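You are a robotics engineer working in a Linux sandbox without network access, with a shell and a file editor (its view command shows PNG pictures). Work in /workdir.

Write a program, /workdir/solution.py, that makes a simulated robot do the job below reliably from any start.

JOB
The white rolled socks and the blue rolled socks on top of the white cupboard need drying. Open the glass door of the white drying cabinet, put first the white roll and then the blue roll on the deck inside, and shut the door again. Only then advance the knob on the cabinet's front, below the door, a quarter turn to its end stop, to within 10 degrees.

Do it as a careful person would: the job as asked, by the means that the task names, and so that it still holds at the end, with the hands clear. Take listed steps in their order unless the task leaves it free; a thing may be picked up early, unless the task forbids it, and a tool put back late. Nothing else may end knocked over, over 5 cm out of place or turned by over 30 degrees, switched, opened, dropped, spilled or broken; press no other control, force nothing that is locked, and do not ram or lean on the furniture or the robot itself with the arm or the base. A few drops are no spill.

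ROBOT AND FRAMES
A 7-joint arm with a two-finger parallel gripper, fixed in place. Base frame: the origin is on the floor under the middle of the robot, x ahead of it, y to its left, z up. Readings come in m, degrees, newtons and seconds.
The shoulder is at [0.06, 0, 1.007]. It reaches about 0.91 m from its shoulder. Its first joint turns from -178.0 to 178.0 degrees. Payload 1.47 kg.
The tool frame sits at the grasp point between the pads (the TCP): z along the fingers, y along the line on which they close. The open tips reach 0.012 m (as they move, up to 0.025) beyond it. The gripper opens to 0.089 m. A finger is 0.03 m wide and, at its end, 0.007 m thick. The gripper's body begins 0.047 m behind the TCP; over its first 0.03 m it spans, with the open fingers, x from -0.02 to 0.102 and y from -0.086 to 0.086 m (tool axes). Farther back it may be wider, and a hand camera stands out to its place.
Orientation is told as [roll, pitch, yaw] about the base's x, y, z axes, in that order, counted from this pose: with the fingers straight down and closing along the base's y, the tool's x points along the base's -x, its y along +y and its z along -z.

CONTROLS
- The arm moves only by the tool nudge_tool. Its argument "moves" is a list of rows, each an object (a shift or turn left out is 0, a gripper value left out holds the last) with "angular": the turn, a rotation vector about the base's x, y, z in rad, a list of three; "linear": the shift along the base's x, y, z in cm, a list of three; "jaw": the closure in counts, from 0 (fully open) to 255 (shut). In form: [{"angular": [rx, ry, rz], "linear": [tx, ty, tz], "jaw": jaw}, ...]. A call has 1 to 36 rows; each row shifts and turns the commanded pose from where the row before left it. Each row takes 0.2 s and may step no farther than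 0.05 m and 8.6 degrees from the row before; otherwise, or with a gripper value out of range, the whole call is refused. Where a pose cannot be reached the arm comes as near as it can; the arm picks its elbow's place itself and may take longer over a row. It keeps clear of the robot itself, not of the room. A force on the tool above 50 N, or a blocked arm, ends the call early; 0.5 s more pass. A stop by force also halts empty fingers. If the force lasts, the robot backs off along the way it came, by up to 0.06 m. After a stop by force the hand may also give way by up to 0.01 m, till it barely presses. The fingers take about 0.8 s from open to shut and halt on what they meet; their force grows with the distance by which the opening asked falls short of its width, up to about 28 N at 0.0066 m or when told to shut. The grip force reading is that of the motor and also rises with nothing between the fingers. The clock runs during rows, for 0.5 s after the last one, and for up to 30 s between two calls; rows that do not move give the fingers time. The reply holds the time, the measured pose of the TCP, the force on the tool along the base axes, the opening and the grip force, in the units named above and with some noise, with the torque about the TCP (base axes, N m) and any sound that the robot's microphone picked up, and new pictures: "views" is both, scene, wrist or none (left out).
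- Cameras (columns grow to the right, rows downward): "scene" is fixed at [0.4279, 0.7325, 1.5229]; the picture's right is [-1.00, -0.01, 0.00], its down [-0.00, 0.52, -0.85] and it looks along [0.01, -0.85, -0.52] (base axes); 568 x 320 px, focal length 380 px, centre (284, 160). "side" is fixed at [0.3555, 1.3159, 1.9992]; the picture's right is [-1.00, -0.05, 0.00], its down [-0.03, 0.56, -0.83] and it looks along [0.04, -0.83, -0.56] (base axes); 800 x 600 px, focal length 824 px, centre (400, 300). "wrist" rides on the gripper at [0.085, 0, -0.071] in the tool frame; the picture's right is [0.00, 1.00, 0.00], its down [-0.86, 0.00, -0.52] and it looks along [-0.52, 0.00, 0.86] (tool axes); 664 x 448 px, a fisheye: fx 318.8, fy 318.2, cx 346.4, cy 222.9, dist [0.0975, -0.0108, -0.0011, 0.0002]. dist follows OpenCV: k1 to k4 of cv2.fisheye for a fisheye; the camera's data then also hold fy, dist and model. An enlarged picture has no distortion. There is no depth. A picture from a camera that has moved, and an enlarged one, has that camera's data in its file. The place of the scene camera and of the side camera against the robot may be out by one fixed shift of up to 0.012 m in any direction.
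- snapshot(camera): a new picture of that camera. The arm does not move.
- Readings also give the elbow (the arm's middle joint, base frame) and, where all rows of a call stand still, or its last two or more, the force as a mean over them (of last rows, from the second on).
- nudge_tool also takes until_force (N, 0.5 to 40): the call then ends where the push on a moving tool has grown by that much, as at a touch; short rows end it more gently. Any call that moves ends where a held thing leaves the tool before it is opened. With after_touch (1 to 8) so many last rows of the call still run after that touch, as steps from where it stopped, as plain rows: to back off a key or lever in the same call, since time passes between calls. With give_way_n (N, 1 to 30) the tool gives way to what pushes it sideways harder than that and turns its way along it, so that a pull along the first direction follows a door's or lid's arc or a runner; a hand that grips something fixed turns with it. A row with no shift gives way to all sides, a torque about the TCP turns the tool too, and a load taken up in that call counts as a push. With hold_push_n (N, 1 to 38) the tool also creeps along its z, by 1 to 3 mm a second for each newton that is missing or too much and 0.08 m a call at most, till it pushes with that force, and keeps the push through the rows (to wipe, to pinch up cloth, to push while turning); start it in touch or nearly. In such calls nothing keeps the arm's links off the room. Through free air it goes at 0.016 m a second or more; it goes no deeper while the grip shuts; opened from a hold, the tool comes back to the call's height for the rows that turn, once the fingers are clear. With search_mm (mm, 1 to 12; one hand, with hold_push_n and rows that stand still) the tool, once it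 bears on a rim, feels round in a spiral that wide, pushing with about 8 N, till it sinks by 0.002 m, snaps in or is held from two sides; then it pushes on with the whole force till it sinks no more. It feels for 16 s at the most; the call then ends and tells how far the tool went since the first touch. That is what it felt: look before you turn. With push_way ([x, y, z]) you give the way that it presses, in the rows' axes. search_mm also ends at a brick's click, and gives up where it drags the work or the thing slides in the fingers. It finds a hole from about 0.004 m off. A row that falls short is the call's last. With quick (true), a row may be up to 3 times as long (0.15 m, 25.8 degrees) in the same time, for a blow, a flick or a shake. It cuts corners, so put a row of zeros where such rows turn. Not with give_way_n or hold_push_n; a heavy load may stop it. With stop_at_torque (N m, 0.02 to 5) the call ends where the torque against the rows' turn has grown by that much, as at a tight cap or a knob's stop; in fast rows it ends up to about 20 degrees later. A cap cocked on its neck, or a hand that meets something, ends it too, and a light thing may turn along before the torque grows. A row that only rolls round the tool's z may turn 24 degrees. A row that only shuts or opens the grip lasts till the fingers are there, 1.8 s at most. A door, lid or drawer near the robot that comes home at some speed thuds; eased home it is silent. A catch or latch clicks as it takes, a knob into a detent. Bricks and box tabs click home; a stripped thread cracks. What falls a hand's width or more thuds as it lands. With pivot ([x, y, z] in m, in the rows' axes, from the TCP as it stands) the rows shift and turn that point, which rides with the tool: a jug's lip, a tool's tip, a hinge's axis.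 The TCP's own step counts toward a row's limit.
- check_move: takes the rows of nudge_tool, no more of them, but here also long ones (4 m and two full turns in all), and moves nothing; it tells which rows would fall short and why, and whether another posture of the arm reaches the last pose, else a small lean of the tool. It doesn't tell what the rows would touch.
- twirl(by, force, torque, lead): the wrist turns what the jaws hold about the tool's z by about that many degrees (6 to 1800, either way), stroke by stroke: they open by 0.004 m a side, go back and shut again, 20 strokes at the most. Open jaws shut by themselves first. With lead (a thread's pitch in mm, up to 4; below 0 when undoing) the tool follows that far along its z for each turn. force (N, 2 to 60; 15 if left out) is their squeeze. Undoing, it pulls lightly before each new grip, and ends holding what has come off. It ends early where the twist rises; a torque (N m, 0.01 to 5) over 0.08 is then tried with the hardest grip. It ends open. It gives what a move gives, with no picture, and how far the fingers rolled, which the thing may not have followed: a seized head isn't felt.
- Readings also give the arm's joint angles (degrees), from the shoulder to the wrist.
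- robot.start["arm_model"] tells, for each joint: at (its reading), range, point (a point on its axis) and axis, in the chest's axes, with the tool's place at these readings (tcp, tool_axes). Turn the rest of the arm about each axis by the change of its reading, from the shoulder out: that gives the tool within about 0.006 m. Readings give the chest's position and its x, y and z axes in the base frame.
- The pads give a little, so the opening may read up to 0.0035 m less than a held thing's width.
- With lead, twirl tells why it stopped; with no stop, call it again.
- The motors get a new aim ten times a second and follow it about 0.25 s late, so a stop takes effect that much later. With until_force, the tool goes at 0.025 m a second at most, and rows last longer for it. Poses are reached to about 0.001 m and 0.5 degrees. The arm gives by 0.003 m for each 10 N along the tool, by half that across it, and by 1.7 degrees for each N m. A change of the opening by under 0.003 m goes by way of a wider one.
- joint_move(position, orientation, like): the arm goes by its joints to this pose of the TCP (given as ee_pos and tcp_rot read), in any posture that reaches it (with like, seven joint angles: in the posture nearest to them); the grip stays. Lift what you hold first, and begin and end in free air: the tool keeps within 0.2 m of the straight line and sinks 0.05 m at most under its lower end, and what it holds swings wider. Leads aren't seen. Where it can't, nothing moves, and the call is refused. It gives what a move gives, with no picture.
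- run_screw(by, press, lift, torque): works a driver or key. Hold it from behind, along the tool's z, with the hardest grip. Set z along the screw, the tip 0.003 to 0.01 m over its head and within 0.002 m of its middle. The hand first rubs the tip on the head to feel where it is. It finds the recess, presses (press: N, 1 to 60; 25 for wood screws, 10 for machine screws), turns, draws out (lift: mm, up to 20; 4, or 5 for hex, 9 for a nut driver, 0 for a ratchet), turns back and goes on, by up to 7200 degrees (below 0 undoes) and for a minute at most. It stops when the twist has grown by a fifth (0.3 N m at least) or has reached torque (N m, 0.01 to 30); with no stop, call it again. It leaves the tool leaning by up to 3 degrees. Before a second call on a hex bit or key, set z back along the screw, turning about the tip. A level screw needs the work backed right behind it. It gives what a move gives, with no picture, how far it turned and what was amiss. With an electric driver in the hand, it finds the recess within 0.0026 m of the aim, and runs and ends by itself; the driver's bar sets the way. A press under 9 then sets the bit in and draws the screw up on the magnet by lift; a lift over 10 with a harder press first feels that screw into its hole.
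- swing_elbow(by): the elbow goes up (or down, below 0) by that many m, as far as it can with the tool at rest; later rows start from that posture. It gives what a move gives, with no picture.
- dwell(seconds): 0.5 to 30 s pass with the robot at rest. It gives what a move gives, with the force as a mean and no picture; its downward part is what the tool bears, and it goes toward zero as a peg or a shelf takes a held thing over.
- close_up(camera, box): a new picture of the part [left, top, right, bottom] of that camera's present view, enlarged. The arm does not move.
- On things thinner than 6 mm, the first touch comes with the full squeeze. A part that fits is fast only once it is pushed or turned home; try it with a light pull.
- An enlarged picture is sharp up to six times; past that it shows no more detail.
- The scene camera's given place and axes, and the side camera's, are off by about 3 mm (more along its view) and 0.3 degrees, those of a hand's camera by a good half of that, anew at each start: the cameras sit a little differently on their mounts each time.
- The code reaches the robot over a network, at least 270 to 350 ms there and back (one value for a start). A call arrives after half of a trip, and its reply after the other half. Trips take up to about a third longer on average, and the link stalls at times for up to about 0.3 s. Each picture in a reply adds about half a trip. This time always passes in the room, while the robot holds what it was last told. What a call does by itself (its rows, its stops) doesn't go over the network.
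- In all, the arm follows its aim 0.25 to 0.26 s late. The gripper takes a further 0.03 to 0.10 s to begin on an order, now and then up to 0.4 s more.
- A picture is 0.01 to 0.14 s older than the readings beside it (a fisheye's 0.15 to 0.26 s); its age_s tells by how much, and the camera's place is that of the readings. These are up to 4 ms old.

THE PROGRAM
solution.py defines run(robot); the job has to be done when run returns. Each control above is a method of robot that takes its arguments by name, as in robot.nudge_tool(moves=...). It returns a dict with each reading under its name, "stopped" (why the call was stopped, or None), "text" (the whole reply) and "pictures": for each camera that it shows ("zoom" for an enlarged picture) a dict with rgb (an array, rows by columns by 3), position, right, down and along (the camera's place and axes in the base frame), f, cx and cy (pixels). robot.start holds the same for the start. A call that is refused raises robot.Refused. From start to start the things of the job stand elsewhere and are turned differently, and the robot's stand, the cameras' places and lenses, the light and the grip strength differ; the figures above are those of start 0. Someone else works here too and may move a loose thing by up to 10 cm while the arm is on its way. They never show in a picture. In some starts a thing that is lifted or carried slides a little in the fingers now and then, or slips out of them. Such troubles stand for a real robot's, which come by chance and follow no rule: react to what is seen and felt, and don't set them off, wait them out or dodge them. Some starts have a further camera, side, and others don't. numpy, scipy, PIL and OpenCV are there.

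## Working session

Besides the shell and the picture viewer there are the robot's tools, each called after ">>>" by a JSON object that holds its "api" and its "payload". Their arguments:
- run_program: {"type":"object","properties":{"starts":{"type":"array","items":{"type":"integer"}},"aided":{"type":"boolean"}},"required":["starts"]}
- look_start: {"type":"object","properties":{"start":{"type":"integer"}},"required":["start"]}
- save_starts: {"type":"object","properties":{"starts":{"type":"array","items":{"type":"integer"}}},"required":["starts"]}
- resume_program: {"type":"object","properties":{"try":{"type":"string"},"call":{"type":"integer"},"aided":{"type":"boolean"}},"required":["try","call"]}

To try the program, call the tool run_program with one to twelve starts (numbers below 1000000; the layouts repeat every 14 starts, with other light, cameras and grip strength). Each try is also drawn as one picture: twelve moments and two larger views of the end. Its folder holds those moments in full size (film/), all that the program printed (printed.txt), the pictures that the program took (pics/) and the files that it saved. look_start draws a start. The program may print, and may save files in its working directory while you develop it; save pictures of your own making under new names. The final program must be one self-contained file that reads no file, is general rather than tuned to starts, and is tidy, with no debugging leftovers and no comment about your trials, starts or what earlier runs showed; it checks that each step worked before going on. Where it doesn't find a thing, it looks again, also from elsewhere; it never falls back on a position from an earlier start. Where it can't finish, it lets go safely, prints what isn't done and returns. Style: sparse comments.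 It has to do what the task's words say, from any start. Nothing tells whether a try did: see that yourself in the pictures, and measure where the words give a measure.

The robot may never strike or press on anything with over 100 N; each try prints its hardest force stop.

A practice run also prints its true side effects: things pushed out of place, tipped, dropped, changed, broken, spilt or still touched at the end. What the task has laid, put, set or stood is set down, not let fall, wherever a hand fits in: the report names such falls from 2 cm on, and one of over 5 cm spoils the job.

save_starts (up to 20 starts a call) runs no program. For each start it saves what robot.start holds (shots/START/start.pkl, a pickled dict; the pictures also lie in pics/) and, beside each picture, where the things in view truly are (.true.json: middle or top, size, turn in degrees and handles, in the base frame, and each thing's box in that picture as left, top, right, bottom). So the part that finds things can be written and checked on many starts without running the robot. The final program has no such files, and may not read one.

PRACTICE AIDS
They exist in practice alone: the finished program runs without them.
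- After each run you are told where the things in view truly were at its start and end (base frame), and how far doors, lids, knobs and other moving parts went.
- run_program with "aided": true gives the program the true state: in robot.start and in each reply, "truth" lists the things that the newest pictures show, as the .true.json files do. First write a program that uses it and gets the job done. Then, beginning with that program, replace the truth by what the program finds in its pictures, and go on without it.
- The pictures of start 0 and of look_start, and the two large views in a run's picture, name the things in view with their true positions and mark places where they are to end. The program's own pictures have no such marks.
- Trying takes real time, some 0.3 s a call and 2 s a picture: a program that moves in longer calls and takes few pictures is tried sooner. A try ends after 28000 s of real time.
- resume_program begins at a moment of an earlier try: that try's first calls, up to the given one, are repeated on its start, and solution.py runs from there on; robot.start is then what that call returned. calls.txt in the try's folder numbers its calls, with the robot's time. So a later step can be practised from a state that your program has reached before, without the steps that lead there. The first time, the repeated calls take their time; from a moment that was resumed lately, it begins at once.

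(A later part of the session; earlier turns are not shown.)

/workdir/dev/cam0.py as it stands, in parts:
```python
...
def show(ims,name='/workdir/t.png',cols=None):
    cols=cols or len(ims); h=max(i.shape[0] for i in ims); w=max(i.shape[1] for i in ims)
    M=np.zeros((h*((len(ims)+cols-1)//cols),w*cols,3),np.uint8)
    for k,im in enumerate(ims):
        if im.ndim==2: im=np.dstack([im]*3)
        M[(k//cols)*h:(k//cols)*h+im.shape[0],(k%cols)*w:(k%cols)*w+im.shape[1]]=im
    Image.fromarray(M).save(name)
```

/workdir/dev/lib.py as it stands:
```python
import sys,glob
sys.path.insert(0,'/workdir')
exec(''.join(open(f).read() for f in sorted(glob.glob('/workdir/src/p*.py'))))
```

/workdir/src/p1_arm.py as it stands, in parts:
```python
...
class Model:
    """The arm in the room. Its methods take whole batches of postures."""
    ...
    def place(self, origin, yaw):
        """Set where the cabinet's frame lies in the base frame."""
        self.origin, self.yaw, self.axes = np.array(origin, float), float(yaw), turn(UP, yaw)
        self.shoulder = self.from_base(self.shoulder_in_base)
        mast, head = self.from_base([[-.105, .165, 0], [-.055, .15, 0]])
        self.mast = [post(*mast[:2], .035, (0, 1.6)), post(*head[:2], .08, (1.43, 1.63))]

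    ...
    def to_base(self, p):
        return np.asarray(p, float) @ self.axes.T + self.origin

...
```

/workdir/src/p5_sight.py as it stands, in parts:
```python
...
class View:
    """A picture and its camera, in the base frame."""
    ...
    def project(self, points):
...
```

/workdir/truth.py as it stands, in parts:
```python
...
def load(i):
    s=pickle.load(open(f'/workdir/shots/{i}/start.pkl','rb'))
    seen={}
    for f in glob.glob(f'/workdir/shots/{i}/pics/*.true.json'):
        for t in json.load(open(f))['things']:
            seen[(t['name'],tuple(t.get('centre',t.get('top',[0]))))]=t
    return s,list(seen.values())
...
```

>>> {"api": "run_program", "payload": {"starts": [0,1,2,3,4,5,6,7,9,10,11,12], "aided": true}}

```text
start 0: the program ran to its end; ended at 54 s after 17 calls; force stops 0; side effects: none; picture: runs/007_start0/film.png
truly, at the start (base frame, m): shoe dryer door middle [0.601, -0.382, 0.985], turned to 0.0 degrees (shut 0.0, open 110.0); rolled socks middle [0.603, 0.128, 0.83], turned 43.0 degrees; rolled socks middle [0.657, -0.002, 0.83], turned -45.0 degrees; shoe dryer knob middle [0.586, -0.443, 0.829], turned to 0.0 degrees (shut 0.0, open 90.0); shoe drying cabinet middle [0.782, -0.37, 0.951], turned -90.0 degrees
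truly, at the end (base frame, m): shoe dryer door middle [0.601, -0.382, 0.985], turned to 0.0 degrees (shut 0.0, open 110.0); rolled socks middle [0.603, 0.128, 0.83], turned 43.0 degrees; rolled socks middle [0.657, -0.002, 0.83], turned -45.0 degrees; shoe dryer knob middle [0.586, -0.443, 0.829], turned to 0.0 degrees (shut 0.0, open 90.0); brown polish lid middle [0.615, 0.271, 0.819], turned -90.0 degrees; brown shoe polish tin middle [0.615, 0.271, 0.81], turned -90.0 degrees; rinsing bowl middle [0.88, 0.2, 0.853], turned -90.0 degrees; nail brush middle [0.72, 0.32, 0.817], turned -96.0 degrees; shoe drying cabinet cord middle [0.953, -0.082, 0.825]; neutral polish lid middle [0.623, 0.363, 0.819], turned -90.0 degrees; neutral shoe polish tin middle [0.623, 0.363, 0.81], turned -90.0 degrees; shoe drying cabinet plug middle [1.018, -0.03, 0.95], turned -90.0 degrees; shoe drying cabinet middle [0.782, -0.37, 0.951], turned -90.0 degrees; top left shoe care cupboard drawer middle [0.717, 0.33, 0.63], slid to 0.0 (shut 0.0, open 0.348); black polish lid middle [0.615, 0.455, 0.819], turned -90.0 degrees
truly, parts that move: shoe dryer door turns from 0 (shut) to 110 (open) degrees: 0 at the start, 0 to 0 on the way, 0 at the end; shoe dryer knob turns from 0 (shut) to 90 (open) degrees: 0 at the start, 0 to 0 on the way, 0 at the end; top left shoe care cupboard drawer slides from 0 (shut) to 348 (open) mm: 0 at the start, 0 to 0 on the way, 0 at the end
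0 True [0.009 0.328 0.83 ] [array([0.009, 0.328, 0.83 ]), array([0.063, 0.198, 0.83 ])]
1 True [0.063 0.198 0.83 ] [array([0.009, 0.328, 0.83 ]), array([0.063, 0.198, 0.83 ])]
77.45137047767639

start 1: the program ran to its end; ended at 38 s after 12 calls; force stops 0; side effects: none; picture: runs/007_start1/film.png
truly, at the start (base frame, m): shoe dryer door middle [0.836, 0.296, 0.985], turned to 0.0 degrees (shut 0.0, open 110.0); rolled socks middle [0.576, 0.636, 0.83], turned 90.0 degrees; rolled socks middle [0.723, 0.771, 0.83], turned -140.0 degrees; shoe dryer knob middle [0.869, 0.243, 0.829], turned to 0.0 degrees (shut 0.0, open 90.0)
truly, at the end (base frame, m): shoe dryer door middle [0.836, 0.296, 0.985], turned to 0.0 degrees (shut 0.0, open 110.0); rolled socks middle [0.576, 0.636, 0.83], turned 90.0 degrees; rolled socks middle [0.723, 0.771, 0.83], turned -140.0 degrees; shoe dryer knob middle [0.869, 0.243, 0.829], turned to 0.0 degrees (shut 0.0, open 90.0); brown polish lid middle [0.385, 0.768, 0.819], turned -45.0 degrees; brown shoe polish tin middle [0.385, 0.768, 0.81], turned -45.0 degrees; rinsing bowl middle [0.622, 0.905, 0.853], turned -45.0 degrees; nail brush middle [0.424, 0.877, 0.817], turned -51.0 degrees; shoe drying cabinet cord middle [0.873, 0.757, 0.825]; neutral polish lid middle [0.325, 0.839, 0.819], turned -45.0 degrees; neutral shoe polish tin middle [0.325, 0.839, 0.81], turned -45.0 degrees; shoe drying cabinet plug middle [0.883, 0.84, 0.95], turned -45.0 degrees; shoe drying cabinet middle [0.956, 0.433, 0.951], turned -45.0 degrees; top left shoe care cupboard drawer middle [0.415, 0.882, 0.63], slid to 0.0 (shut 0.0, open 0.348)
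truly, parts that move: shoe dryer door turns from 0 (shut) to 110 (open) degrees: 0 at the start, 0 to 0 on the way, 0 at the end; shoe dryer knob turns from 0 (shut) to 90 (open) degrees: 0 at the start, 0 to 0 on the way, 0 at the end; top left shoe care cupboard drawer slides from 0 (shut) to 348 (open) mm: 0 at the start, 0 to 0 on the way, 0 at the end
0 True [0.063 0.243 0.83 ] [array([0.063, 0.243, 0.83 ]), array([0.262, 0.234, 0.83 ])]
1 False [0.262 0.234 0.83 ] [array([0.063, 0.243, 0.83 ]), array([0.262, 0.234, 0.83 ])]
61.403915882110596

start 2: the program ran to its end; ended at 50 s after 16 calls; force stops 0; side effects: none; picture: runs/007_start2/film.png
truly, at the start (base frame, m): shoe dryer door middle [0.695, 0.155, 0.985], turned to 0.0 degrees (shut 0.0, open 110.0); rolled socks middle [0.484, 0.391, 0.83], turned -24.0 degrees; shoe dryer top [0.812, 0.289, 0.864], turned -45.0 degrees; rolled socks middle [0.518, 0.543, 0.83], turned 130.0 degrees; shoe dryer knob middle [0.728, 0.101, 0.829], turned to 0.0 degrees (shut 0.0, open 90.0)
truly, at the end (base frame, m): shoe dryer door middle [0.695, 0.155, 0.985], turned to 0.0 degrees (shut 0.0, open 110.0); rolled socks middle [0.539, 0.36, 0.83], turned -26.0 degrees; rolled socks middle [0.518, 0.543, 0.83], turned 130.0 degrees; shoe dryer knob middle [0.728, 0.101, 0.829], turned to 0.0 degrees (shut 0.0, open 90.0); rinsing bowl middle [0.481, 0.764, 0.853], turned -45.0 degrees; brown polish lid middle [0.243, 0.627, 0.819], turned -45.0 degrees; shoe drying cabinet cord middle [0.732, 0.616, 0.825]; brown shoe polish tin middle [0.243, 0.627, 0.81], turned -45.0 degrees; shoe drying cabinet plug middle [0.741, 0.699, 0.95], turned -45.0 degrees; nail brush middle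 [0.283, 0.736, 0.817], turned -51.0 degrees; neutral polish lid middle [0.184, 0.697, 0.819], turned -45.0 degrees; neutral shoe polish tin middle [0.184, 0.697, 0.81], turned -45.0 degrees; measuring jug middle [0.339, 0.934, 0.872], turned 155.0 degrees; top left shoe care cupboard drawer middle [0.273, 0.74, 0.63], slid to 0.0 (shut 0.0, open 0.348); sponge middle [0.198, 0.834, 0.816]; shoe drying cabinet middle [0.814, 0.292, 0.951], turned -45.0 degrees
truly, parts that move: shoe dryer door turns from 0 (shut) to 110 (open) degrees: 0 at the start, 0 to 0 on the way, 0 at the end; shoe dryer knob turns from 0 (shut) to 90 (open) degrees: 0 at the start, 0 to 0 on the way, 0 at the end; top left shoe care cupboard drawer slides from 0 (shut) to 348 (open) mm: 0 at the start, 0 to 0 on the way, 0 at the end
0 True [0.025 0.134 0.83 ] [array([0.042, 0.073, 0.83 ]), array([0.156, 0.217, 0.83 ])]
1 True [0.156 0.217 0.83 ] [array([0.042, 0.073, 0.83 ]), array([0.156, 0.217, 0.83 ])]
64.94009518623352

start 3: the program ran to its end; ended at 69 s after 18 calls; force stops 0; side effects: none; picture: runs/007_start3/film.png
truly, at the start (base frame, m): shoe dryer door middle [0.651, -0.382, 0.985], turned to 0.0 degrees (shut 0.0, open 110.0); rolled socks middle [0.657, 0.101, 0.83], turned 77.0 degrees; rolled socks middle [0.654, -0.068, 0.83], turned 82.0 degrees; shoe dryer knob middle [0.636, -0.443, 0.829], turned to 0.0 degrees (shut 0.0, open 90.0)
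truly, at the end (base frame, m): shoe dryer door middle [0.651, -0.382, 0.985], turned to 0.0 degrees (shut 0.0, open 110.0); rolled socks middle [0.657, 0.101, 0.83], turned 77.0 degrees; rolled socks middle [0.654, -0.068, 0.83], turned 82.0 degrees; shoe dryer knob middle [0.636, -0.443, 0.829], turned to 0.0 degrees (shut 0.0, open 90.0); brown polish lid middle [0.665, 0.271, 0.819], turned -90.0 degrees; brown shoe polish tin middle [0.665, 0.271, 0.81], turned -90.0 degrees; rinsing bowl middle [0.93, 0.2, 0.853], turned -90.0 degrees; shoe drying cabinet cord middle [1.003, -0.082, 0.825]; nail brush middle [0.77, 0.32, 0.817], turned -96.0 degrees; neutral polish lid middle [0.673, 0.363, 0.819], turned -90.0 degrees; shoe drying cabinet middle [0.832, -0.37, 0.951], turned -90.0 degrees; neutral shoe polish tin middle [0.673, 0.363, 0.81], turned -90.0 degrees; shoe drying cabinet plug middle [1.068, -0.03, 0.95], turned -90.0 degrees
truly, parts that move: shoe dryer door turns from 0 (shut) to 110 (open) degrees: 0 at the start, 0 to 0 on the way, 0 at the end; shoe dryer knob turns from 0 (shut) to 90 (open) degrees: 0 at the start, 0 to 0 on the way, 0 at the end; top left shoe care cupboard drawer slides from 0 (shut) to 348 (open) mm: 0 at the start, 0 to 0 on the way, 0 at the end
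0 True [0.013 0.301 0.83 ] [array([0.013, 0.301, 0.83 ]), array([0.01 , 0.132, 0.83 ])]
1 True [0.01  0.132 0.83 ] [array([0.013, 0.301, 0.83 ]), array([0.01 , 0.132, 0.83 ])]
78.2430431842804

start 4: the program ran to its end; ended at 55 s after 17 calls; force stops 0; side effects: none; picture: runs/007_start4/film.png
truly, at the start (base frame, m): shoe dryer door middle [0.582, 0.501, 0.985], turned to 0.0 degrees (shut 0.0, open 110.0); rolled socks middle [0.3, 0.501, 0.83], turned -22.0 degrees; shoe dryer top [0.57, 0.678, 0.864], turned 0.0 degrees; rolled socks middle [0.324, 0.655, 0.83], turned -127.0 degrees; shoe dryer knob middle [0.643, 0.486, 0.829], turned to 0.0 degrees (shut 0.0, open 90.0)
truly, at the end (base frame, m): shoe dryer door middle [0.582, 0.501, 0.985], turned to 0.0 degrees (shut 0.0, open 110.0); rolled socks middle [0.3, 0.501, 0.83], turned -22.0 degrees; shoe dryer top [0.57, 0.678, 0.864], turned 0.0 degrees; rolled socks middle [0.324, 0.655, 0.83], turned -127.0 degrees; shoe dryer knob middle [0.643, 0.486, 0.829], turned to 0.0 degrees (shut 0.0, open 90.0); shoe drying cabinet cord middle [0.282, 0.853, 0.825]; shoe drying cabinet plug middle [0.23, 0.918, 0.95], turned 0.0 degrees; shoe drying cabinet middle [0.57, 0.682, 0.951], turned 0.0 degrees; rinsing bowl middle [0.0, 0.78, 0.853], turned 0.0 degrees; brown polish lid middle [-0.071, 0.515, 0.819], turned 0.0 degrees; brown shoe polish tin middle [-0.071, 0.515, 0.81], turned 0.0 degrees; shoe dryer fan middle [0.57, 0.848, 1.032], turned to -0.0 degrees (shut 0.0, open 360.0); nail brush middle [-0.12, 0.62, 0.817], turned -6.0 degrees; top right shoe care cupboard drawer middle [0.59, 0.617, 0.63], slid to 0.0 (shut 0.0, open 0.348)
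truly, parts that move: shoe dryer door turns from 0 (shut) to 110 (open) degrees: 0 at the start, 0 to 0 on the way, 0 at the end; shoe dryer knob turns from 0 (shut) to 90 (open) degrees: 0 at the start, 0 to 0 on the way, 0 at the end; top right shoe care cupboard drawer slides from 0 (shut) to 348 (open) mm: 0 at the start, 0 to 0 on the way, 0 at the end; shoe dryer fan turns from 0 (shut) to 360 (open) degrees: -0 at the start, -0 to -0 on the way, -0 at the end
0 True [0.007 0.1   0.83 ] [array([0.007, 0.1  , 0.83 ]), array([0.161, 0.076, 0.83 ])]
1 True [0.161 0.076 0.83 ] [array([0.007, 0.1  , 0.83 ]), array([0.161, 0.076, 0.83 ])]
61.7214732170105

start 5: the program ran to its end; ended at 62 s after 18 calls; force stops 0; side effects: none; picture: runs/007_start5/film.png
truly, at the start (base frame, m): shoe dryer door middle [0.601, -0.382, 0.985], turned to 0.0 degrees (shut 0.0, open 110.0); rolled socks middle [0.697, -0.133, 0.83], turned -1.0 degrees; rolled socks middle [0.613, 0.036, 0.83], turned -98.0 degrees; shoe dryer knob middle [0.586, -0.443, 0.829], turned to 0.0 degrees (shut 0.0, open 90.0)
truly, at the end (base frame, m): shoe dryer door middle [0.601, -0.382, 0.985], turned to 0.0 degrees (shut 0.0, open 110.0); rolled socks middle [0.697, -0.133, 0.83], turned -1.0 degrees; rolled socks middle [0.613, 0.036, 0.83], turned -98.0 degrees; shoe dryer knob middle [0.586, -0.443, 0.829], turned to 0.0 degrees (shut 0.0, open 90.0); brown polish lid middle [0.615, 0.271, 0.819], turned -90.0 degrees; brown shoe polish tin middle [0.615, 0.271, 0.81], turned -90.0 degrees; nail brush middle [0.72, 0.32, 0.817], turned -96.0 degrees; neutral polish lid middle [0.623, 0.363, 0.819], turned -90.0 degrees; rinsing bowl middle [0.88,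 0.2, 0.853], turned -90.0 degrees; neutral shoe polish tin middle [0.623, 0.363, 0.81], turned -90.0 degrees; black polish lid middle [0.615, 0.455, 0.819], turned -90.0 degrees; black shoe polish tin middle [0.615, 0.455, 0.81], turned -90.0 degrees; top left shoe care cupboard drawer middle [0.717, 0.33, 0.63], slid to 0.0 (shut 0.0, open 0.348); sponge middle [0.73, 0.45, 0.816]; shoe drying cabinet cord middle [0.953, -0.082, 0.825]; shoe drying cabinet plug middle [1.018, -0.03, 0.95], turned -90.0 degrees
truly, parts that move: shoe dryer door turns from 0 (shut) to 110 (open) degrees: 0 at the start, 0 to 0 on the way, 0 at the end; shoe dryer knob turns from 0 (shut) to 90 (open) degrees: 0 at the start, 0 to 0 on the way, 0 at the end; top right shoe care cupboard drawer slides from 0 (shut) to 348 (open) mm: 0 at the start, 0 to 0 on the way, 0 at the end; shoe dryer fan turns from 0 (shut) to 360 (open) degrees: -0 at the start, -0 to -0 on the way, -0 at the end; top left shoe care cupboard drawer slides from 0 (shut) to 348 (open) mm: 0 at the start, 0 to 0 on the way, 0 at the end
0 True [0.103 0.067 0.83 ] [array([0.103, 0.067, 0.83 ]), array([0.019, 0.236, 0.83 ])]
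1 True [0.019 0.236 0.83 ] [array([0.103, 0.067, 0.83 ]), array([0.019, 0.236, 0.83 ])]
71.92595267295837

start 6: the program ran to its end; ended at 46 s after 14 calls; force stops 0; side effects: none; picture: runs/007_start6/film.png
truly, at the start (base frame, m): shoe dryer door middle [0.836, 0.225, 0.985], turned to 0.0 degrees (shut 0.0, open 110.0); rolled socks middle [0.775, 0.544, 0.83], turned 95.0 degrees; rolled socks middle [0.501, 0.551, 0.83], turned -41.0 degrees; shoe dryer knob middle [0.869, 0.172, 0.829], turned to 0.0 degrees (shut 0.0, open 90.0)
truly, at the end (base frame, m): shoe dryer door middle [0.836, 0.225, 0.985], turned to 0.0 degrees (shut 0.0, open 110.0); rolled socks middle [0.775, 0.544, 0.83], turned 95.0 degrees; rolled socks middle [0.501, 0.551, 0.83], turned -41.0 degrees; shoe dryer knob middle [0.869, 0.172, 0.829], turned to 0.0 degrees (shut 0.0, open 90.0); brown polish lid middle [0.384, 0.697, 0.819], turned -45.0 degrees; brown shoe polish tin middle [0.384, 0.697, 0.81], turned -45.0 degrees; neutral polish lid middle [0.325, 0.768, 0.819], turned -45.0 degrees; nail brush middle [0.424, 0.806, 0.817], turned -51.0 degrees; neutral shoe polish tin middle [0.325, 0.768, 0.81], turned -45.0 degrees; rinsing bowl middle [0.622, 0.835, 0.853], turned -45.0 degrees; black polish lid middle [0.254, 0.827, 0.819], turned -45.0 degrees; sponge middle [0.339, 0.905, 0.816]; top left shoe care cupboard drawer middle [0.415, 0.811, 0.63], slid to 0.0 (shut 0.0, open 0.348); measuring jug middle [0.48, 1.004, 0.872], turned 155.0 degrees; shoe drying cabinet cord middle [0.873, 0.687, 0.825]
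truly, parts that move: shoe dryer door turns from 0 (shut) to 110 (open) degrees: 0 at the start, 0 to 0 on the way, 0 at the end; shoe dryer knob turns from 0 (shut) to 90 (open) degrees: 0 at the start, 0 to 0 on the way, 0 at the end; top left shoe care cupboard drawer slides from 0 (shut) to 348 (open) mm: 0 at the start, 0 to 0 on the way, 0 at the end
0 False [0.188 0.086 0.83 ] [array([0.188, 0.086, 0.83 ]), array([-0.001,  0.285,  0.83 ])]
1 True [-0.001  0.285  0.83 ] [array([0.188, 0.086, 0.83 ]), array([-0.001,  0.285,  0.83 ])]
50.29977822303772

start 7: the program ran to its end; ended at 54 s after 17 calls; force stops 0; side effects: none; picture: runs/007_start7/film.png
truly, at the start (base frame, m): shoe dryer door middle [0.532, 0.451, 0.985], turned to 0.0 degrees (shut 0.0, open 110.0); rolled socks middle [0.122, 0.611, 0.83], turned 87.0 degrees; shoe dryer top [0.52, 0.628, 0.864], turned 0.0 degrees; rolled socks middle [0.019, 0.555, 0.83], turned -10.0 degrees; shoe dryer knob middle [0.593, 0.436, 0.829], turned to 0.0 degrees (shut 0.0, open 90.0)
truly, at the end (base frame, m): shoe dryer door middle [0.532, 0.451, 0.985], turned to 0.0 degrees (shut 0.0, open 110.0); rolled socks middle [0.122, 0.611, 0.83], turned 87.0 degrees; shoe dryer top [0.52, 0.628, 0.864], turned 0.0 degrees; rolled socks middle [0.019, 0.555, 0.83], turned -10.0 degrees; shoe dryer knob middle [0.593, 0.436, 0.829], turned to 0.0 degrees (shut 0.0, open 90.0); brown polish lid middle [-0.121, 0.465, 0.819], turned 0.0 degrees; brown shoe polish tin middle [-0.121, 0.465, 0.81], turned 0.0 degrees; rinsing bowl middle [-0.05, 0.73, 0.853], turned 0.0 degrees; nail brush middle [-0.17, 0.57, 0.817], turned -6.0 degrees; neutral polish lid middle [-0.213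, 0.473, 0.819], turned 0.0 degrees; neutral shoe polish tin middle [-0.213, 0.473, 0.81], turned 0.0 degrees; shoe drying cabinet cord middle [0.232, 0.803, 0.825]; shoe drying cabinet plug middle [0.18, 0.868, 0.95], turned 0.0 degrees; sponge middle [-0.3, 0.58, 0.816]; top left shoe care cupboard drawer middle [-0.18, 0.567, 0.63], slid to 0.0 (shut 0.0, open 0.348); black polish lid middle [-0.305, 0.465, 0.819], turned 0.0 degrees
truly, parts that move: shoe dryer door turns from 0 (shut) to 110 (open) degrees: 0 at the start, 0 to 0 on the way, 0 at the end; shoe dryer knob turns from 0 (shut) to 90 (open) degrees: 0 at the start, 0 to 0 on the way, 0 at the end; shoe dryer fan turns from 0 (shut) to 360 (open) degrees: -0 at the start, -0 to -0 on the way, -0 at the end; top left shoe care cupboard drawer slides from 0 (shut) to 348 (open) mm: 0 at the start, 0 to 0 on the way, 0 at the end
0 True [0.167 0.228 0.83 ] [array([0.167, 0.228, 0.83 ]), array([0.111, 0.331, 0.83 ])]
1 True [0.111 0.331 0.83 ] [array([0.167, 0.228, 0.83 ]), array([0.111, 0.331, 0.83 ])]
80.03723549842834

start 9: the program ran to its end; ended at 53 s after 16 calls; force stops 0; side effects: none; picture: runs/007_start9/film.png
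truly, at the start (base frame, m): shoe dryer door middle [0.836, 0.225, 0.985], turned to 0.0 degrees (shut 0.0, open 110.0); rolled socks middle [0.59, 0.547, 0.83], turned -82.0 degrees; rolled socks middle [0.732, 0.623, 0.83], turned -138.0 degrees; shoe dryer knob middle [0.869, 0.172, 0.829], turned to 0.0 degrees (shut 0.0, open 90.0)
truly, at the end (base frame, m): shoe dryer door middle [0.836, 0.225, 0.985], turned to 0.0 degrees (shut 0.0, open 110.0); rolled socks middle [0.59, 0.547, 0.83], turned -82.0 degrees; rolled socks middle [0.732, 0.623, 0.83], turned -138.0 degrees; shoe dryer knob middle [0.869, 0.172, 0.829], turned to 0.0 degrees (shut 0.0, open 90.0); shoe drying cabinet cord middle [0.873, 0.687, 0.825]; shoe drying cabinet plug middle [0.882, 0.77, 0.95], turned -45.0 degrees; rinsing bowl middle [0.622, 0.835, 0.853], turned -45.0 degrees; shoe drying cabinet middle [0.956, 0.362, 0.951], turned -45.0 degrees; brown polish lid middle [0.384, 0.697, 0.819], turned -45.0 degrees; brown shoe polish tin middle [0.384, 0.697, 0.81], turned -45.0 degrees; nail brush middle [0.424, 0.806, 0.817], turned -51.0 degrees; neutral polish lid middle [0.325, 0.768, 0.819], turned -45.0 degrees; neutral shoe polish tin middle [0.325, 0.768, 0.81], turned -45.0 degrees; top right shoe care cupboard drawer middle [0.924, 0.302, 0.63], slid to 0.0 (shut 0.0, open 0.348)
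truly, parts that move: shoe dryer door turns from 0 (shut) to 110 (open) degrees: 0 at the start, 0 to 0 on the way, 0 at the end; shoe dryer knob turns from 0 (shut) to 90 (open) degrees: 0 at the start, 0 to 0 on the way, 0 at the end; top right shoe care cupboard drawer slides from 0 (shut) to 348 (open) mm: 0 at the start, 0 to 0 on the way, 0 at the end
0 True [0.059 0.219 0.83 ] [array([0.059, 0.219, 0.83 ]), array([0.214, 0.173, 0.83 ])]
1 True [0.214 0.173 0.83 ] [array([0.059, 0.219, 0.83 ]), array([0.214, 0.173, 0.83 ])]
56.402470111846924

start 10: the program ran to its end; ended at 49 s after 16 calls; force stops 0; side effects: none; picture: runs/007_start10/film.png
truly, at the start (base frame, m): shoe dryer door middle [0.836, 0.225, 0.985], turned to 0.0 degrees (shut 0.0, open 110.0); rolled socks middle [0.498, 0.567, 0.83], turned -75.0 degrees; rolled socks middle [0.716, 0.635, 0.83], turned 79.0 degrees; shoe dryer knob middle [0.869, 0.172, 0.829], turned to 0.0 degrees (shut 0.0, open 90.0)
truly, at the end (base frame, m): shoe dryer door middle [0.836, 0.225, 0.985], turned to 0.0 degrees (shut 0.0, open 110.0); rolled socks middle [0.5, 0.617, 0.83], turned -75.0 degrees; rolled socks middle [0.716, 0.635, 0.83], turned 79.0 degrees; shoe dryer knob middle [0.869, 0.172, 0.829], turned to 0.0 degrees (shut 0.0, open 90.0); shoe drying cabinet cord middle [0.873, 0.687, 0.825]; shoe drying cabinet plug middle [0.882, 0.77, 0.95], turned -45.0 degrees; rinsing bowl middle [0.622, 0.835, 0.853], turned -45.0 degrees; shoe drying cabinet middle [0.956, 0.362, 0.951], turned -45.0 degrees; brown polish lid middle [0.384, 0.697, 0.819], turned -45.0 degrees; brown shoe polish tin middle [0.384, 0.697, 0.81], turned -45.0 degrees; nail brush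 middle [0.424, 0.806, 0.817], turned -51.0 degrees; neutral polish lid middle [0.325, 0.768, 0.819], turned -45.0 degrees; neutral shoe polish tin middle [0.325, 0.768, 0.81], turned -45.0 degrees; top right shoe care cupboard drawer middle [0.924, 0.302, 0.63], slid to 0.0 (shut 0.0, open 0.348)
truly, parts that move: shoe dryer door turns from 0 (shut) to 110 (open) degrees: 0 at the start, 0 to 0 on the way, 0 at the end; shoe dryer knob turns from 0 (shut) to 90 (open) degrees: 0 at the start, 0 to 0 on the way, 0 at the end; top left shoe care cupboard drawer slides from 0 (shut) to 348 (open) mm: 0 at the start, 0 to 0 on the way, 0 at the end; top right shoe care cupboard drawer slides from 0 (shut) to 348 (open) mm: 0 at the start, 0 to 0 on the way, 0 at the end
0 True [0.008 0.298 0.83 ] [array([0.045, 0.332, 0.83 ]), array([0.211, 0.192, 0.83 ])]
1 True [0.211 0.192 0.83 ] [array([0.045, 0.332, 0.83 ]), array([0.211, 0.192, 0.83 ])]
56.827696561813354

start 11: the program ran to its end; ended at 50 s after 16 calls; force stops 0; side effects: none; picture: runs/007_start11/film.png
truly, at the start (base frame, m): shoe dryer door middle [0.601, -0.432, 0.985], turned to 0.0 degrees (shut 0.0, open 110.0); rolled socks middle [0.629, 0.091, 0.83], turned 3.0 degrees; shoe dryer top [0.778, -0.42, 0.864], turned -90.0 degrees; rolled socks middle [0.628, -0.07, 0.83], turned -26.0 degrees; shoe dryer knob middle [0.586, -0.493, 0.829], turned to 0.0 degrees (shut 0.0, open 90.0)
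truly, at the end (base frame, m): shoe dryer door middle [0.601, -0.432, 0.985], turned to 0.0 degrees (shut 0.0, open 110.0); rolled socks middle [0.629, 0.091, 0.83], turned 3.0 degrees; rolled socks middle [0.628, -0.07, 0.83], turned -26.0 degrees; shoe dryer knob middle [0.586, -0.493, 0.829], turned to 0.0 degrees (shut 0.0, open 90.0); brown polish lid middle [0.615, 0.221, 0.819], turned -90.0 degrees; brown shoe polish tin middle [0.615, 0.221, 0.81], turned -90.0 degrees; nail brush middle [0.72, 0.27, 0.817], turned -96.0 degrees; neutral polish lid middle [0.623, 0.313, 0.819], turned -90.0 degrees; neutral shoe polish tin middle [0.623, 0.313, 0.81], turned -90.0 degrees; rinsing bowl middle [0.88, 0.15, 0.853], turned -90.0 degrees; shoe drying cabinet cord middle [0.953, -0.132, 0.825]; top left shoe care cupboard drawer middle [0.717, 0.28, 0.63], slid to 0.0 (shut 0.0, open 0.348); black polish lid middle [0.615, 0.405, 0.819], turned -90.0 degrees; black shoe polish tin middle [0.615, 0.405, 0.81], turned -90.0 degrees
truly, parts that move: shoe dryer door turns from 0 (shut) to 110 (open) degrees: 0 at the start, 0 to 0 on the way, 0 at the end; shoe dryer knob turns from 0 (shut) to 90 (open) degrees: 0 at the start, 0 to 0 on the way, 0 at the end; top left shoe care cupboard drawer slides from 0 (shut) to 348 (open) mm: 0 at the start, 0 to 0 on the way, 0 at the end
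0 True [0.035 0.341 0.83 ] [array([0.035, 0.341, 0.83 ]), array([0.034, 0.18 , 0.83 ])]
1 True [0.034 0.18  0.83 ] [array([0.035, 0.341, 0.83 ]), array([0.034, 0.18 , 0.83 ])]
75.2951009273529

start 12: the program ran to its end; ended at 52 s after 16 calls; force stops 0; side effects: none; picture: runs/007_start12/film.png
truly, at the start (base frame, m): shoe dryer door middle [0.695, -0.128, 0.985], turned to 0.0 degrees (shut 0.0, open 110.0); rolled socks middle [0.439, 0.234, 0.83], turned 11.0 degrees; shoe dryer top [0.812, 0.006, 0.864], turned -45.0 degrees; rolled socks middle [0.629, 0.147, 0.83], turned 50.0 degrees; shoe dryer knob middle [0.728, -0.181, 0.829], turned to 0.0 degrees (shut 0.0, open 90.0); brown polish lid middle [0.243, 0.344, 0.819], turned -45.0 degrees; brown shoe polish tin middle [0.243, 0.344, 0.81], turned -45.0 degrees
truly, at the end (base frame, m): shoe dryer door middle [0.695, -0.128, 0.985], turned to 0.0 degrees (shut 0.0, open 110.0); rolled socks middle [0.439, 0.234, 0.83], turned 11.0 degrees; shoe dryer top [0.812, 0.006, 0.864], turned -45.0 degrees; rolled socks middle [0.629, 0.147, 0.83], turned 50.0 degrees; shoe dryer knob middle [0.728, -0.181, 0.829], turned to 0.0 degrees (shut 0.0, open 90.0); shoe drying cabinet middle [0.815, 0.009, 0.951], turned -45.0 degrees; shoe drying cabinet cord middle [0.732, 0.333, 0.825]; shoe drying cabinet plug middle [0.741, 0.416, 0.95], turned -45.0 degrees; rinsing bowl middle [0.481, 0.481, 0.853], turned -45.0 degrees; top right shoe care cupboard drawer middle [0.783, -0.051, 0.63], slid to 0.0 (shut 0.0, open 0.348); brown polish lid middle [0.243, 0.344, 0.819], turned -45.0 degrees; brown shoe polish tin middle [0.243, 0.344, 0.81], turned -45.0 degrees; shoe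 dryer fan middle [0.932, 0.126, 1.032], turned to -0.0 degrees (shut 0.0, open 360.0); nail brush middle [0.283, 0.453, 0.817], turned -51.0 degrees
truly, parts that move: shoe dryer door turns from 0 (shut) to 110 (open) degrees: 0 at the start, 0 to 0 on the way, 0 at the end; shoe dryer knob turns from 0 (shut) to 90 (open) degrees: 0 at the start, 0 to 0 on the way, 0 at the end; top left shoe care cupboard drawer slides from 0 (shut) to 348 (open) mm: 0 at the start, 0 to 0 on the way, 0 at the end; shoe dryer fan turns from 0 (shut) to 360 (open) degrees: -0 at the start, -0 to -0 on the way, -0 at the end; top right shoe care cupboard drawer slides from 0 (shut) to 348 (open) mm: 0 at the start, 0 to 0 on the way, 0 at the end
0 True [0.082 0.255 0.83 ] [array([0.082, 0.255, 0.83 ]), array([0.155, 0.059, 0.83 ])]
1 True [0.155 0.059 0.83 ] [array([0.082, 0.255, 0.83 ]), array([0.155, 0.059, 0.83 ])]
64.83728361129761
```

```bash
cd /workdir; ls runs; for d in runs/*/data.pkl; do echo $d; cat $(dirname $d)/printed.txt | cut -c1-200; done
```

```text
003_start0
004_start0
005_start0
006_start8
007_start0
007_start1
007_start10
007_start11
007_start12
007_start2
007_start3
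007_start4
007_start5
007_start6
007_start7
007_start9
runs/007_start0/data.pkl
0 True [0.009 0.328 0.83 ] [array([0.009, 0.328, 0.83 ]), array([0.063, 0.198, 0.83 ])]
1 True [0.063 0.198 0.83 ] [array([0.009, 0.328, 0.83 ]), array([0.063, 0.198, 0.83 ])]
77.45137047767639
runs/007_start1/data.pkl
0 True [0.063 0.243 0.83 ] [array([0.063, 0.243, 0.83 ]), array([0.262, 0.234, 0.83 ])]
1 False [0.262 0.234 0.83 ] [array([0.063, 0.243, 0.83 ]), array([0.262, 0.234, 0.83 ])]
61.403915882110596
runs/007_start10/data.pkl
0 True [0.008 0.298 0.83 ] [array([0.045, 0.332, 0.83 ]), array([0.211, 0.192, 0.83 ])]
1 True [0.211 0.192 0.83 ] [array([0.045, 0.332, 0.83 ]), array([0.211, 0.192, 0.83 ])]
56.827696561813354
runs/007_start11/data.pkl
0 True [0.035 0.341 0.83 ] [array([0.035, 0.341, 0.83 ]), array([0.034, 0.18 , 0.83 ])]
1 True [0.034 0.18  0.83 ] [array([0.035, 0.341, 0.83 ]), array([0.034, 0.18 , 0.83 ])]
75.2951009273529
runs/007_start12/data.pkl
0 True [0.082 0.255 0.83 ] [array([0.082, 0.255, 0.83 ]), array([0.155, 0.059, 0.83 ])]
1 True [0.155 0.059 0.83 ] [array([0.082, 0.255, 0.83 ]), array([0.155, 0.059, 0.83 ])]
64.83728361129761
runs/007_start2/data.pkl
0 True [0.025 0.134 0.83 ] [array([0.042, 0.073, 0.83 ]), array([0.156, 0.217, 0.83 ])]
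1 True [0.156 0.217 0.83 ] [array([0.042, 0.073, 0.83 ]), array([0.156, 0.217, 0.83 ])]
64.94009518623352
runs/007_start3/data.pkl
0 True [0.013 0.301 0.83 ] [array([0.013, 0.301, 0.83 ]), array([0.01 , 0.132, 0.83 ])]
1 True [0.01  0.132 0.83 ] [array([0.013, 0.301, 0.83 ]), array([0.01 , 0.132, 0.83 ])]
78.2430431842804
runs/007_start4/data.pkl
0 True [0.007 0.1   0.83 ] [array([0.007, 0.1  , 0.83 ]), array([0.161, 0.076, 0.83 ])]
1 True [0.161 0.076 0.83 ] [array([0.007, 0.1  , 0.83 ]), array([0.161, 0.076, 0.83 ])]
61.7214732170105
runs/007_start5/data.pkl
0 True [0.103 0.067 0.83 ] [array([0.103, 0.067, 0.83 ]), array([0.019, 0.236, 0.83 ])]
1 True [0.019 0.236 0.83 ] [array([0.103, 0.067, 0.83 ]), array([0.019, 0.236, 0.83 ])]
71.92595267295837
runs/007_start6/data.pkl
0 False [0.188 0.086 0.83 ] [array([0.188, 0.086, 0.83 ]), array([-0.001,  0.285,  0.83 ])]
1 True [-0.001  0.285  0.83 ] [array([0.188, 0.086, 0.83 ]), array([-0.001,  0.285,  0.83 ])]
50.29977822303772
runs/007_start7/data.pkl
0 True [0.167 0.228 0.83 ] [array([0.167, 0.228, 0.83 ]), array([0.111, 0.331, 0.83 ])]
1 True [0.111 0.331 0.83 ] [array([0.167, 0.228, 0.83 ]), array([0.111, 0.331, 0.83 ])]
80.03723549842834
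runs/007_start9/data.pkl
0 True [0.059 0.219 0.83 ] [array([0.059, 0.219, 0.83 ]), array([0.214, 0.173, 0.83 ])]
1 True [0.214 0.173 0.83 ] [array([0.059, 0.219, 0.83 ]), array([0.214, 0.173, 0.83 ])]
56.402470111846924
```

```bash
cd /workdir/dev; cat > data.py <<'EOF'
from lib import *
import pickle,glob,time
from cam0 import show
np.set_printoptions(precision=3,suppress=True,linewidth=200)
def records(pattern='007_*',tags=None):
    for f in sorted(glob.glob(f'/workdir/runs/{pattern}/data.pkl')):
        for r in pickle.load(open(f,'rb')):
            if tags and r['tag'] not in tags: continue
            r['pic']['rgb']=cv2.imdecode(r['pic']['rgb'],1); r['run']=f.split('/')[-2]
            m=Model([.06,0,1.007]); m.place(r['origin'],r['yaw']); m.width=r['width']; r['m']=m
            yield r
def fit(im,w): return cv2.resize(im,(w,int(im.shape[0]*w/im.shape[1])),interpolation=cv2.INTER_AREA)
EOF
python -c "
from data import *
R=list(records(tags=['over'])); show([fit(r['pic']['rgb'],500) for r in R],cols=3)
print([(r['tag'],r['pic']['rgb'].shape,round(r['pic']['f'])) for r in records('007_start0')])"
```

```text
[('front', (448, 664, 3), 319), ('over', (448, 664, 3), 319), ('overzoom', (664, 664, 3), 363), ('rollzoom', (664, 664, 3), 866), ('rollzoom', (664, 664, 3), 938), ('pre', (448, 664, 3), 319), ('prezoom', (664, 664, 3), 740), ('pre', (448, 664, 3), 319), ('prezoom', (664, 664, 3), 697)]
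```

View /workdir/t.png

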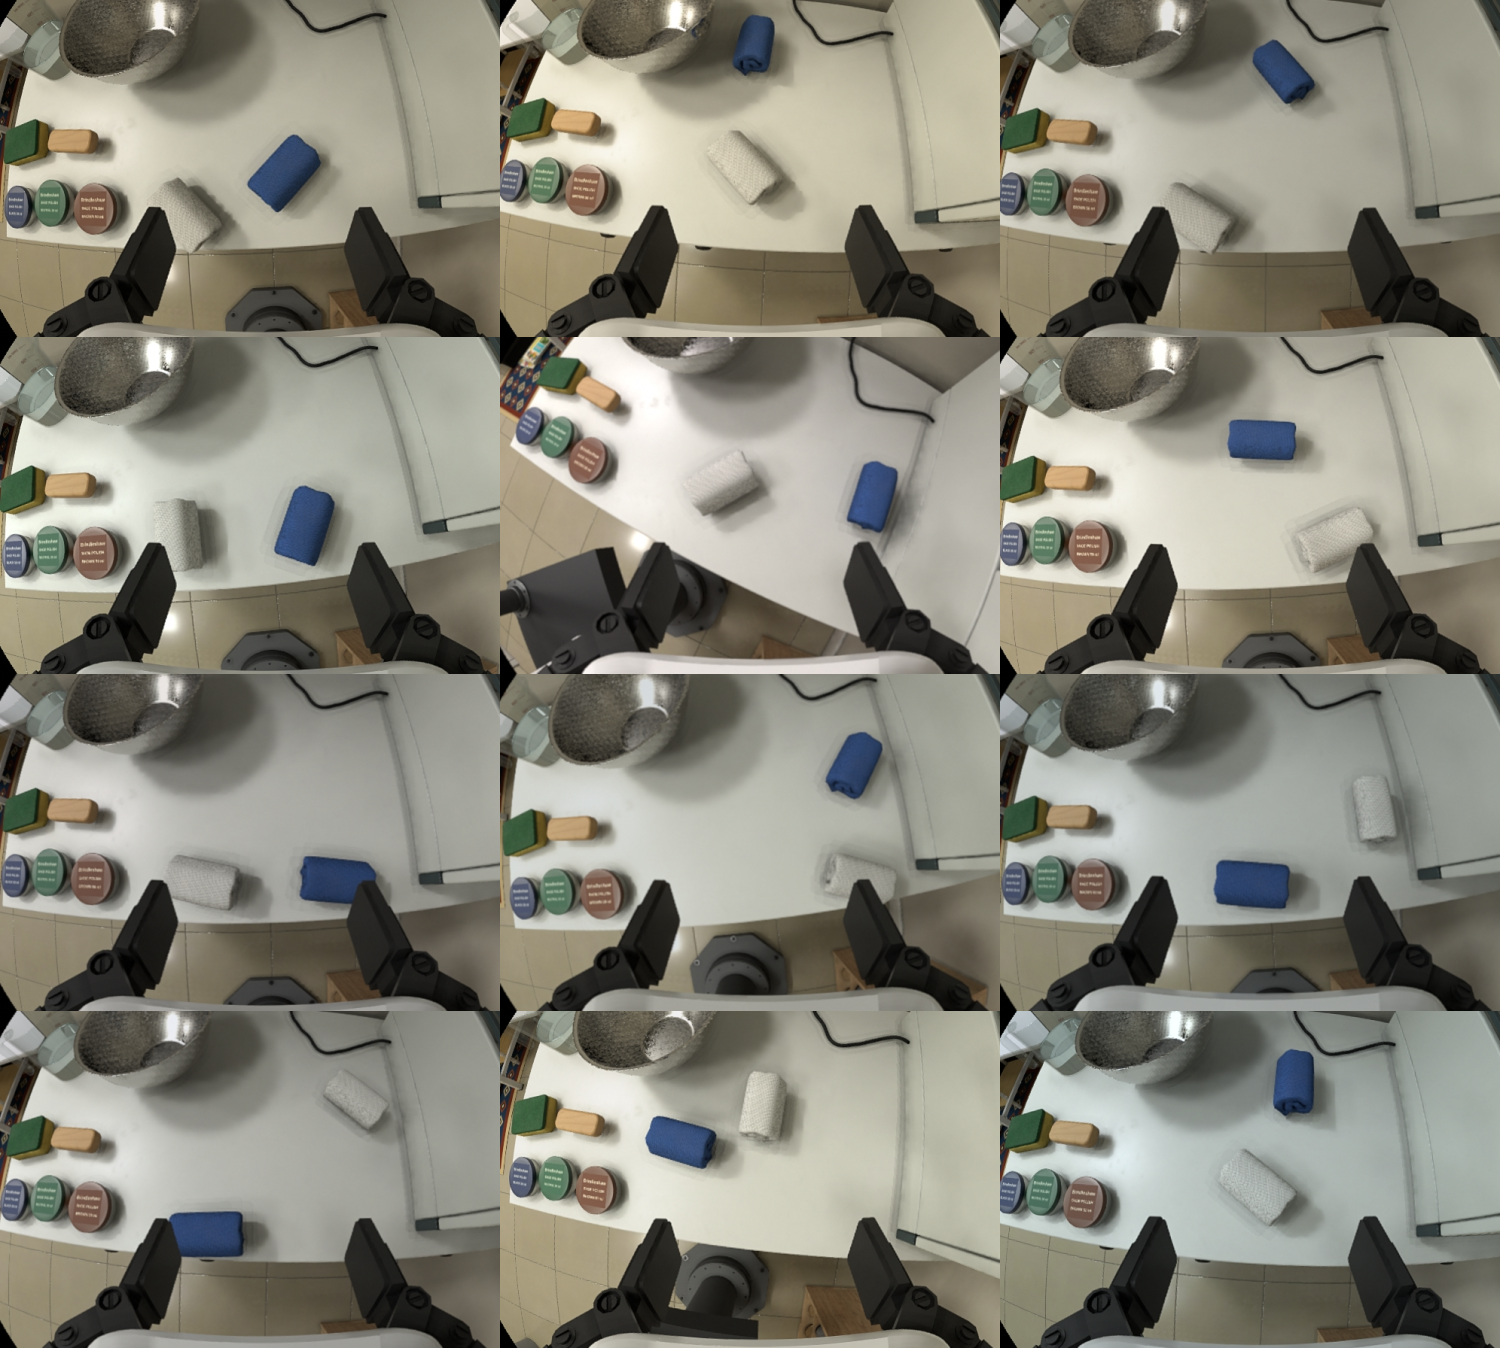

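```bash
cd /workdir/dev; cat > tex1.py <<'EOF'
from data import *
import sys
def knit(v,dist):
    g=np.log(v.rgb.astype(np.float32).mean(2)+12)
    mm=v.focus[0]/dist/1000   # px per mm
    s=max(0.45*mm,0.6)
    B=lambda a,s: cv2.GaussianBlur(a,(0,0),s)
    d=B(g,s)-B(g,2.2*s)
    gx,gy=cv2.Sobel(d,-1,1,0)/8*s,cv2.Sobel(d,-1,0,1)/8*s
    w=max(1.5*mm,1.5)
    a,b,c=B(gx*gx,w),B(gx*gy,w),B(gy*gy,w)
    return np.sqrt(np.maximum((a+c)/2-np.hypot((a-c)/2,b),0))
ims=[]
for run in sys.argv[1:]:
  seen=set()
  for r in records(run,['over','rollzoom','pre','prezoom']):
    if r['tag'] in seen: continue
    seen.add(r['tag'])
    v=View(r['pic']); c=r['m'].to_base(r['rolls'][0][0]); dist=np.linalg.norm(c-v.position)
    t=knit(v,dist); uv=v.project(c).astype(int); h=int(.075*v.focus[0]/dist)
    cut=lambda im: cv2.resize(cv2.getRectSubPix(im,(2*h,2*h),tuple(map(float,uv))),(200,200),interpolation=cv2.INTER_AREA)
    ims+=[cut(v.rgb),cut(np.clip(t*255/.004,0,255).astype(np.uint8))]
show(ims,cols=8)
EOF
python tex1.py 007_start{0,2,3,4,5,12}
```

```text
(no output)
```

View /workdir/t.png

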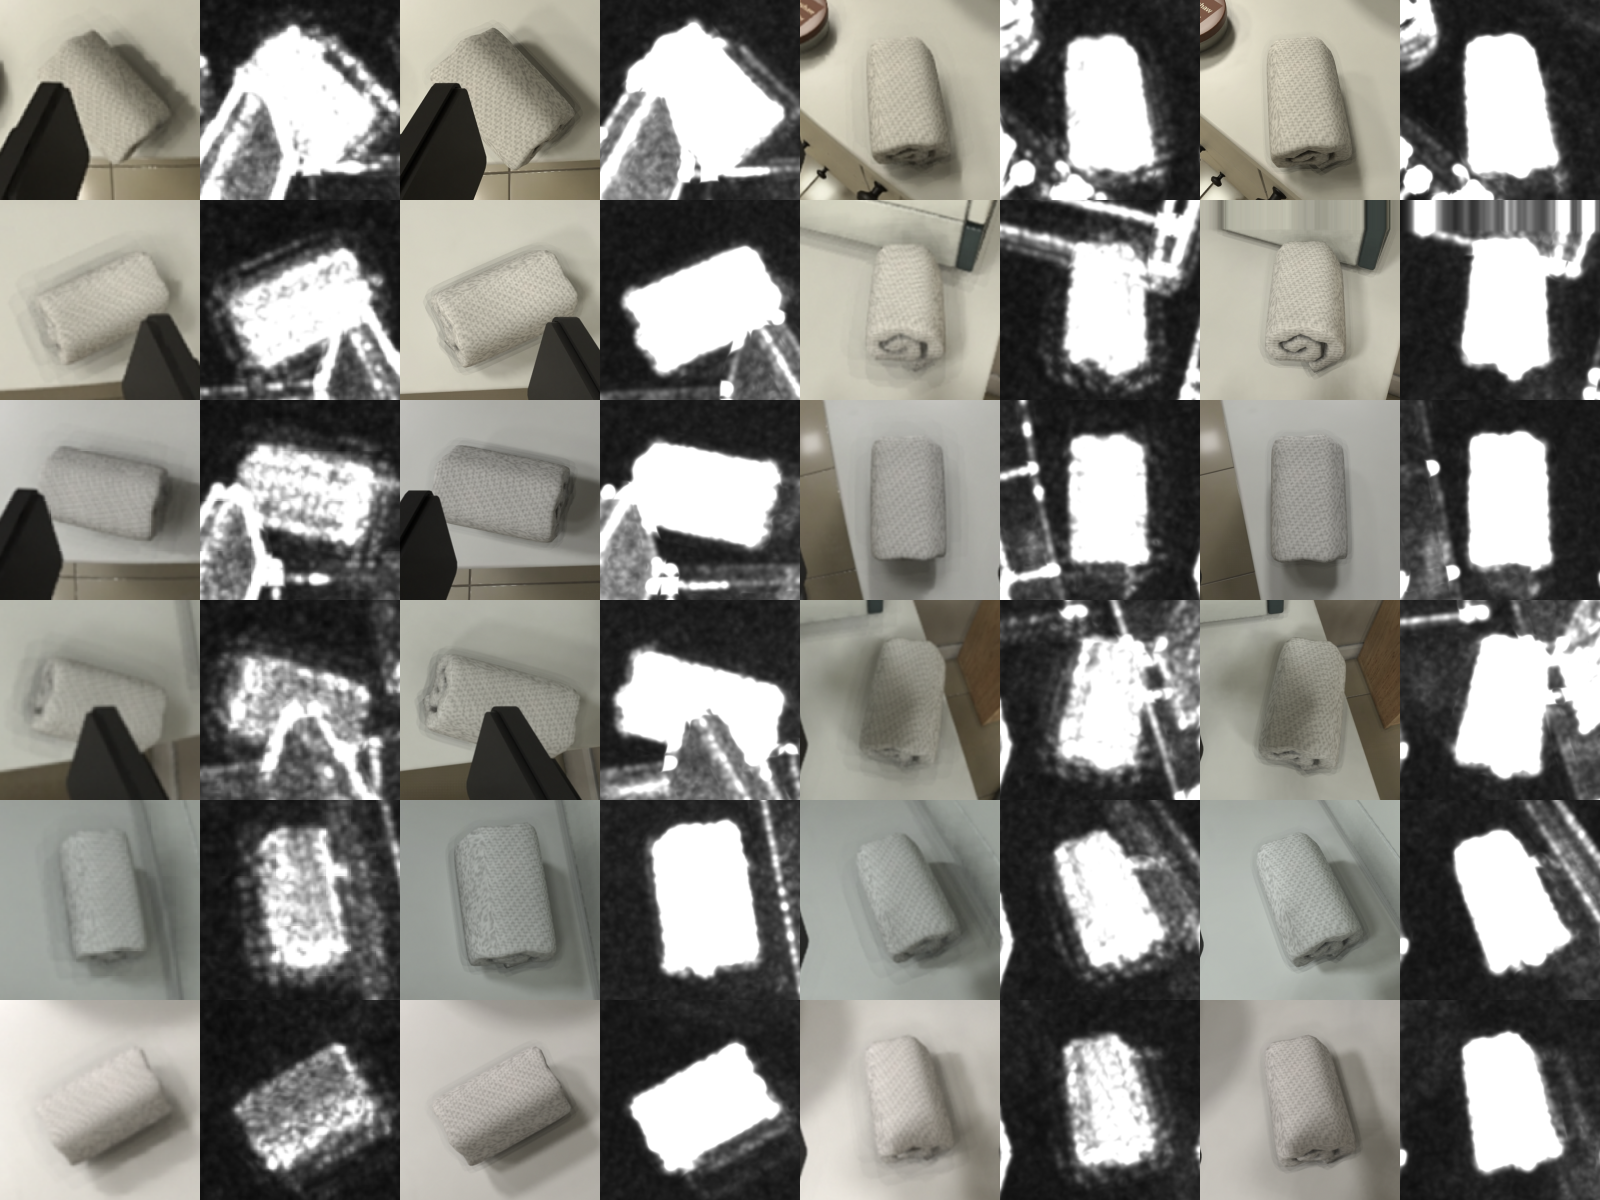

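```bash
cd /workdir/dev; python -c "
from data import *
import truth
ims=[]
for i in (0,1,2,4,6,7,12,13,18,20,21,26,999999,123456):
    s,_=truth.load(i); ims+=[fit(s['pictures']['scene']['rgb'],400),fit(s['pictures']['wrist']['rgb'],334)]
show(ims,cols=4)"
```

```text
(no output)
```

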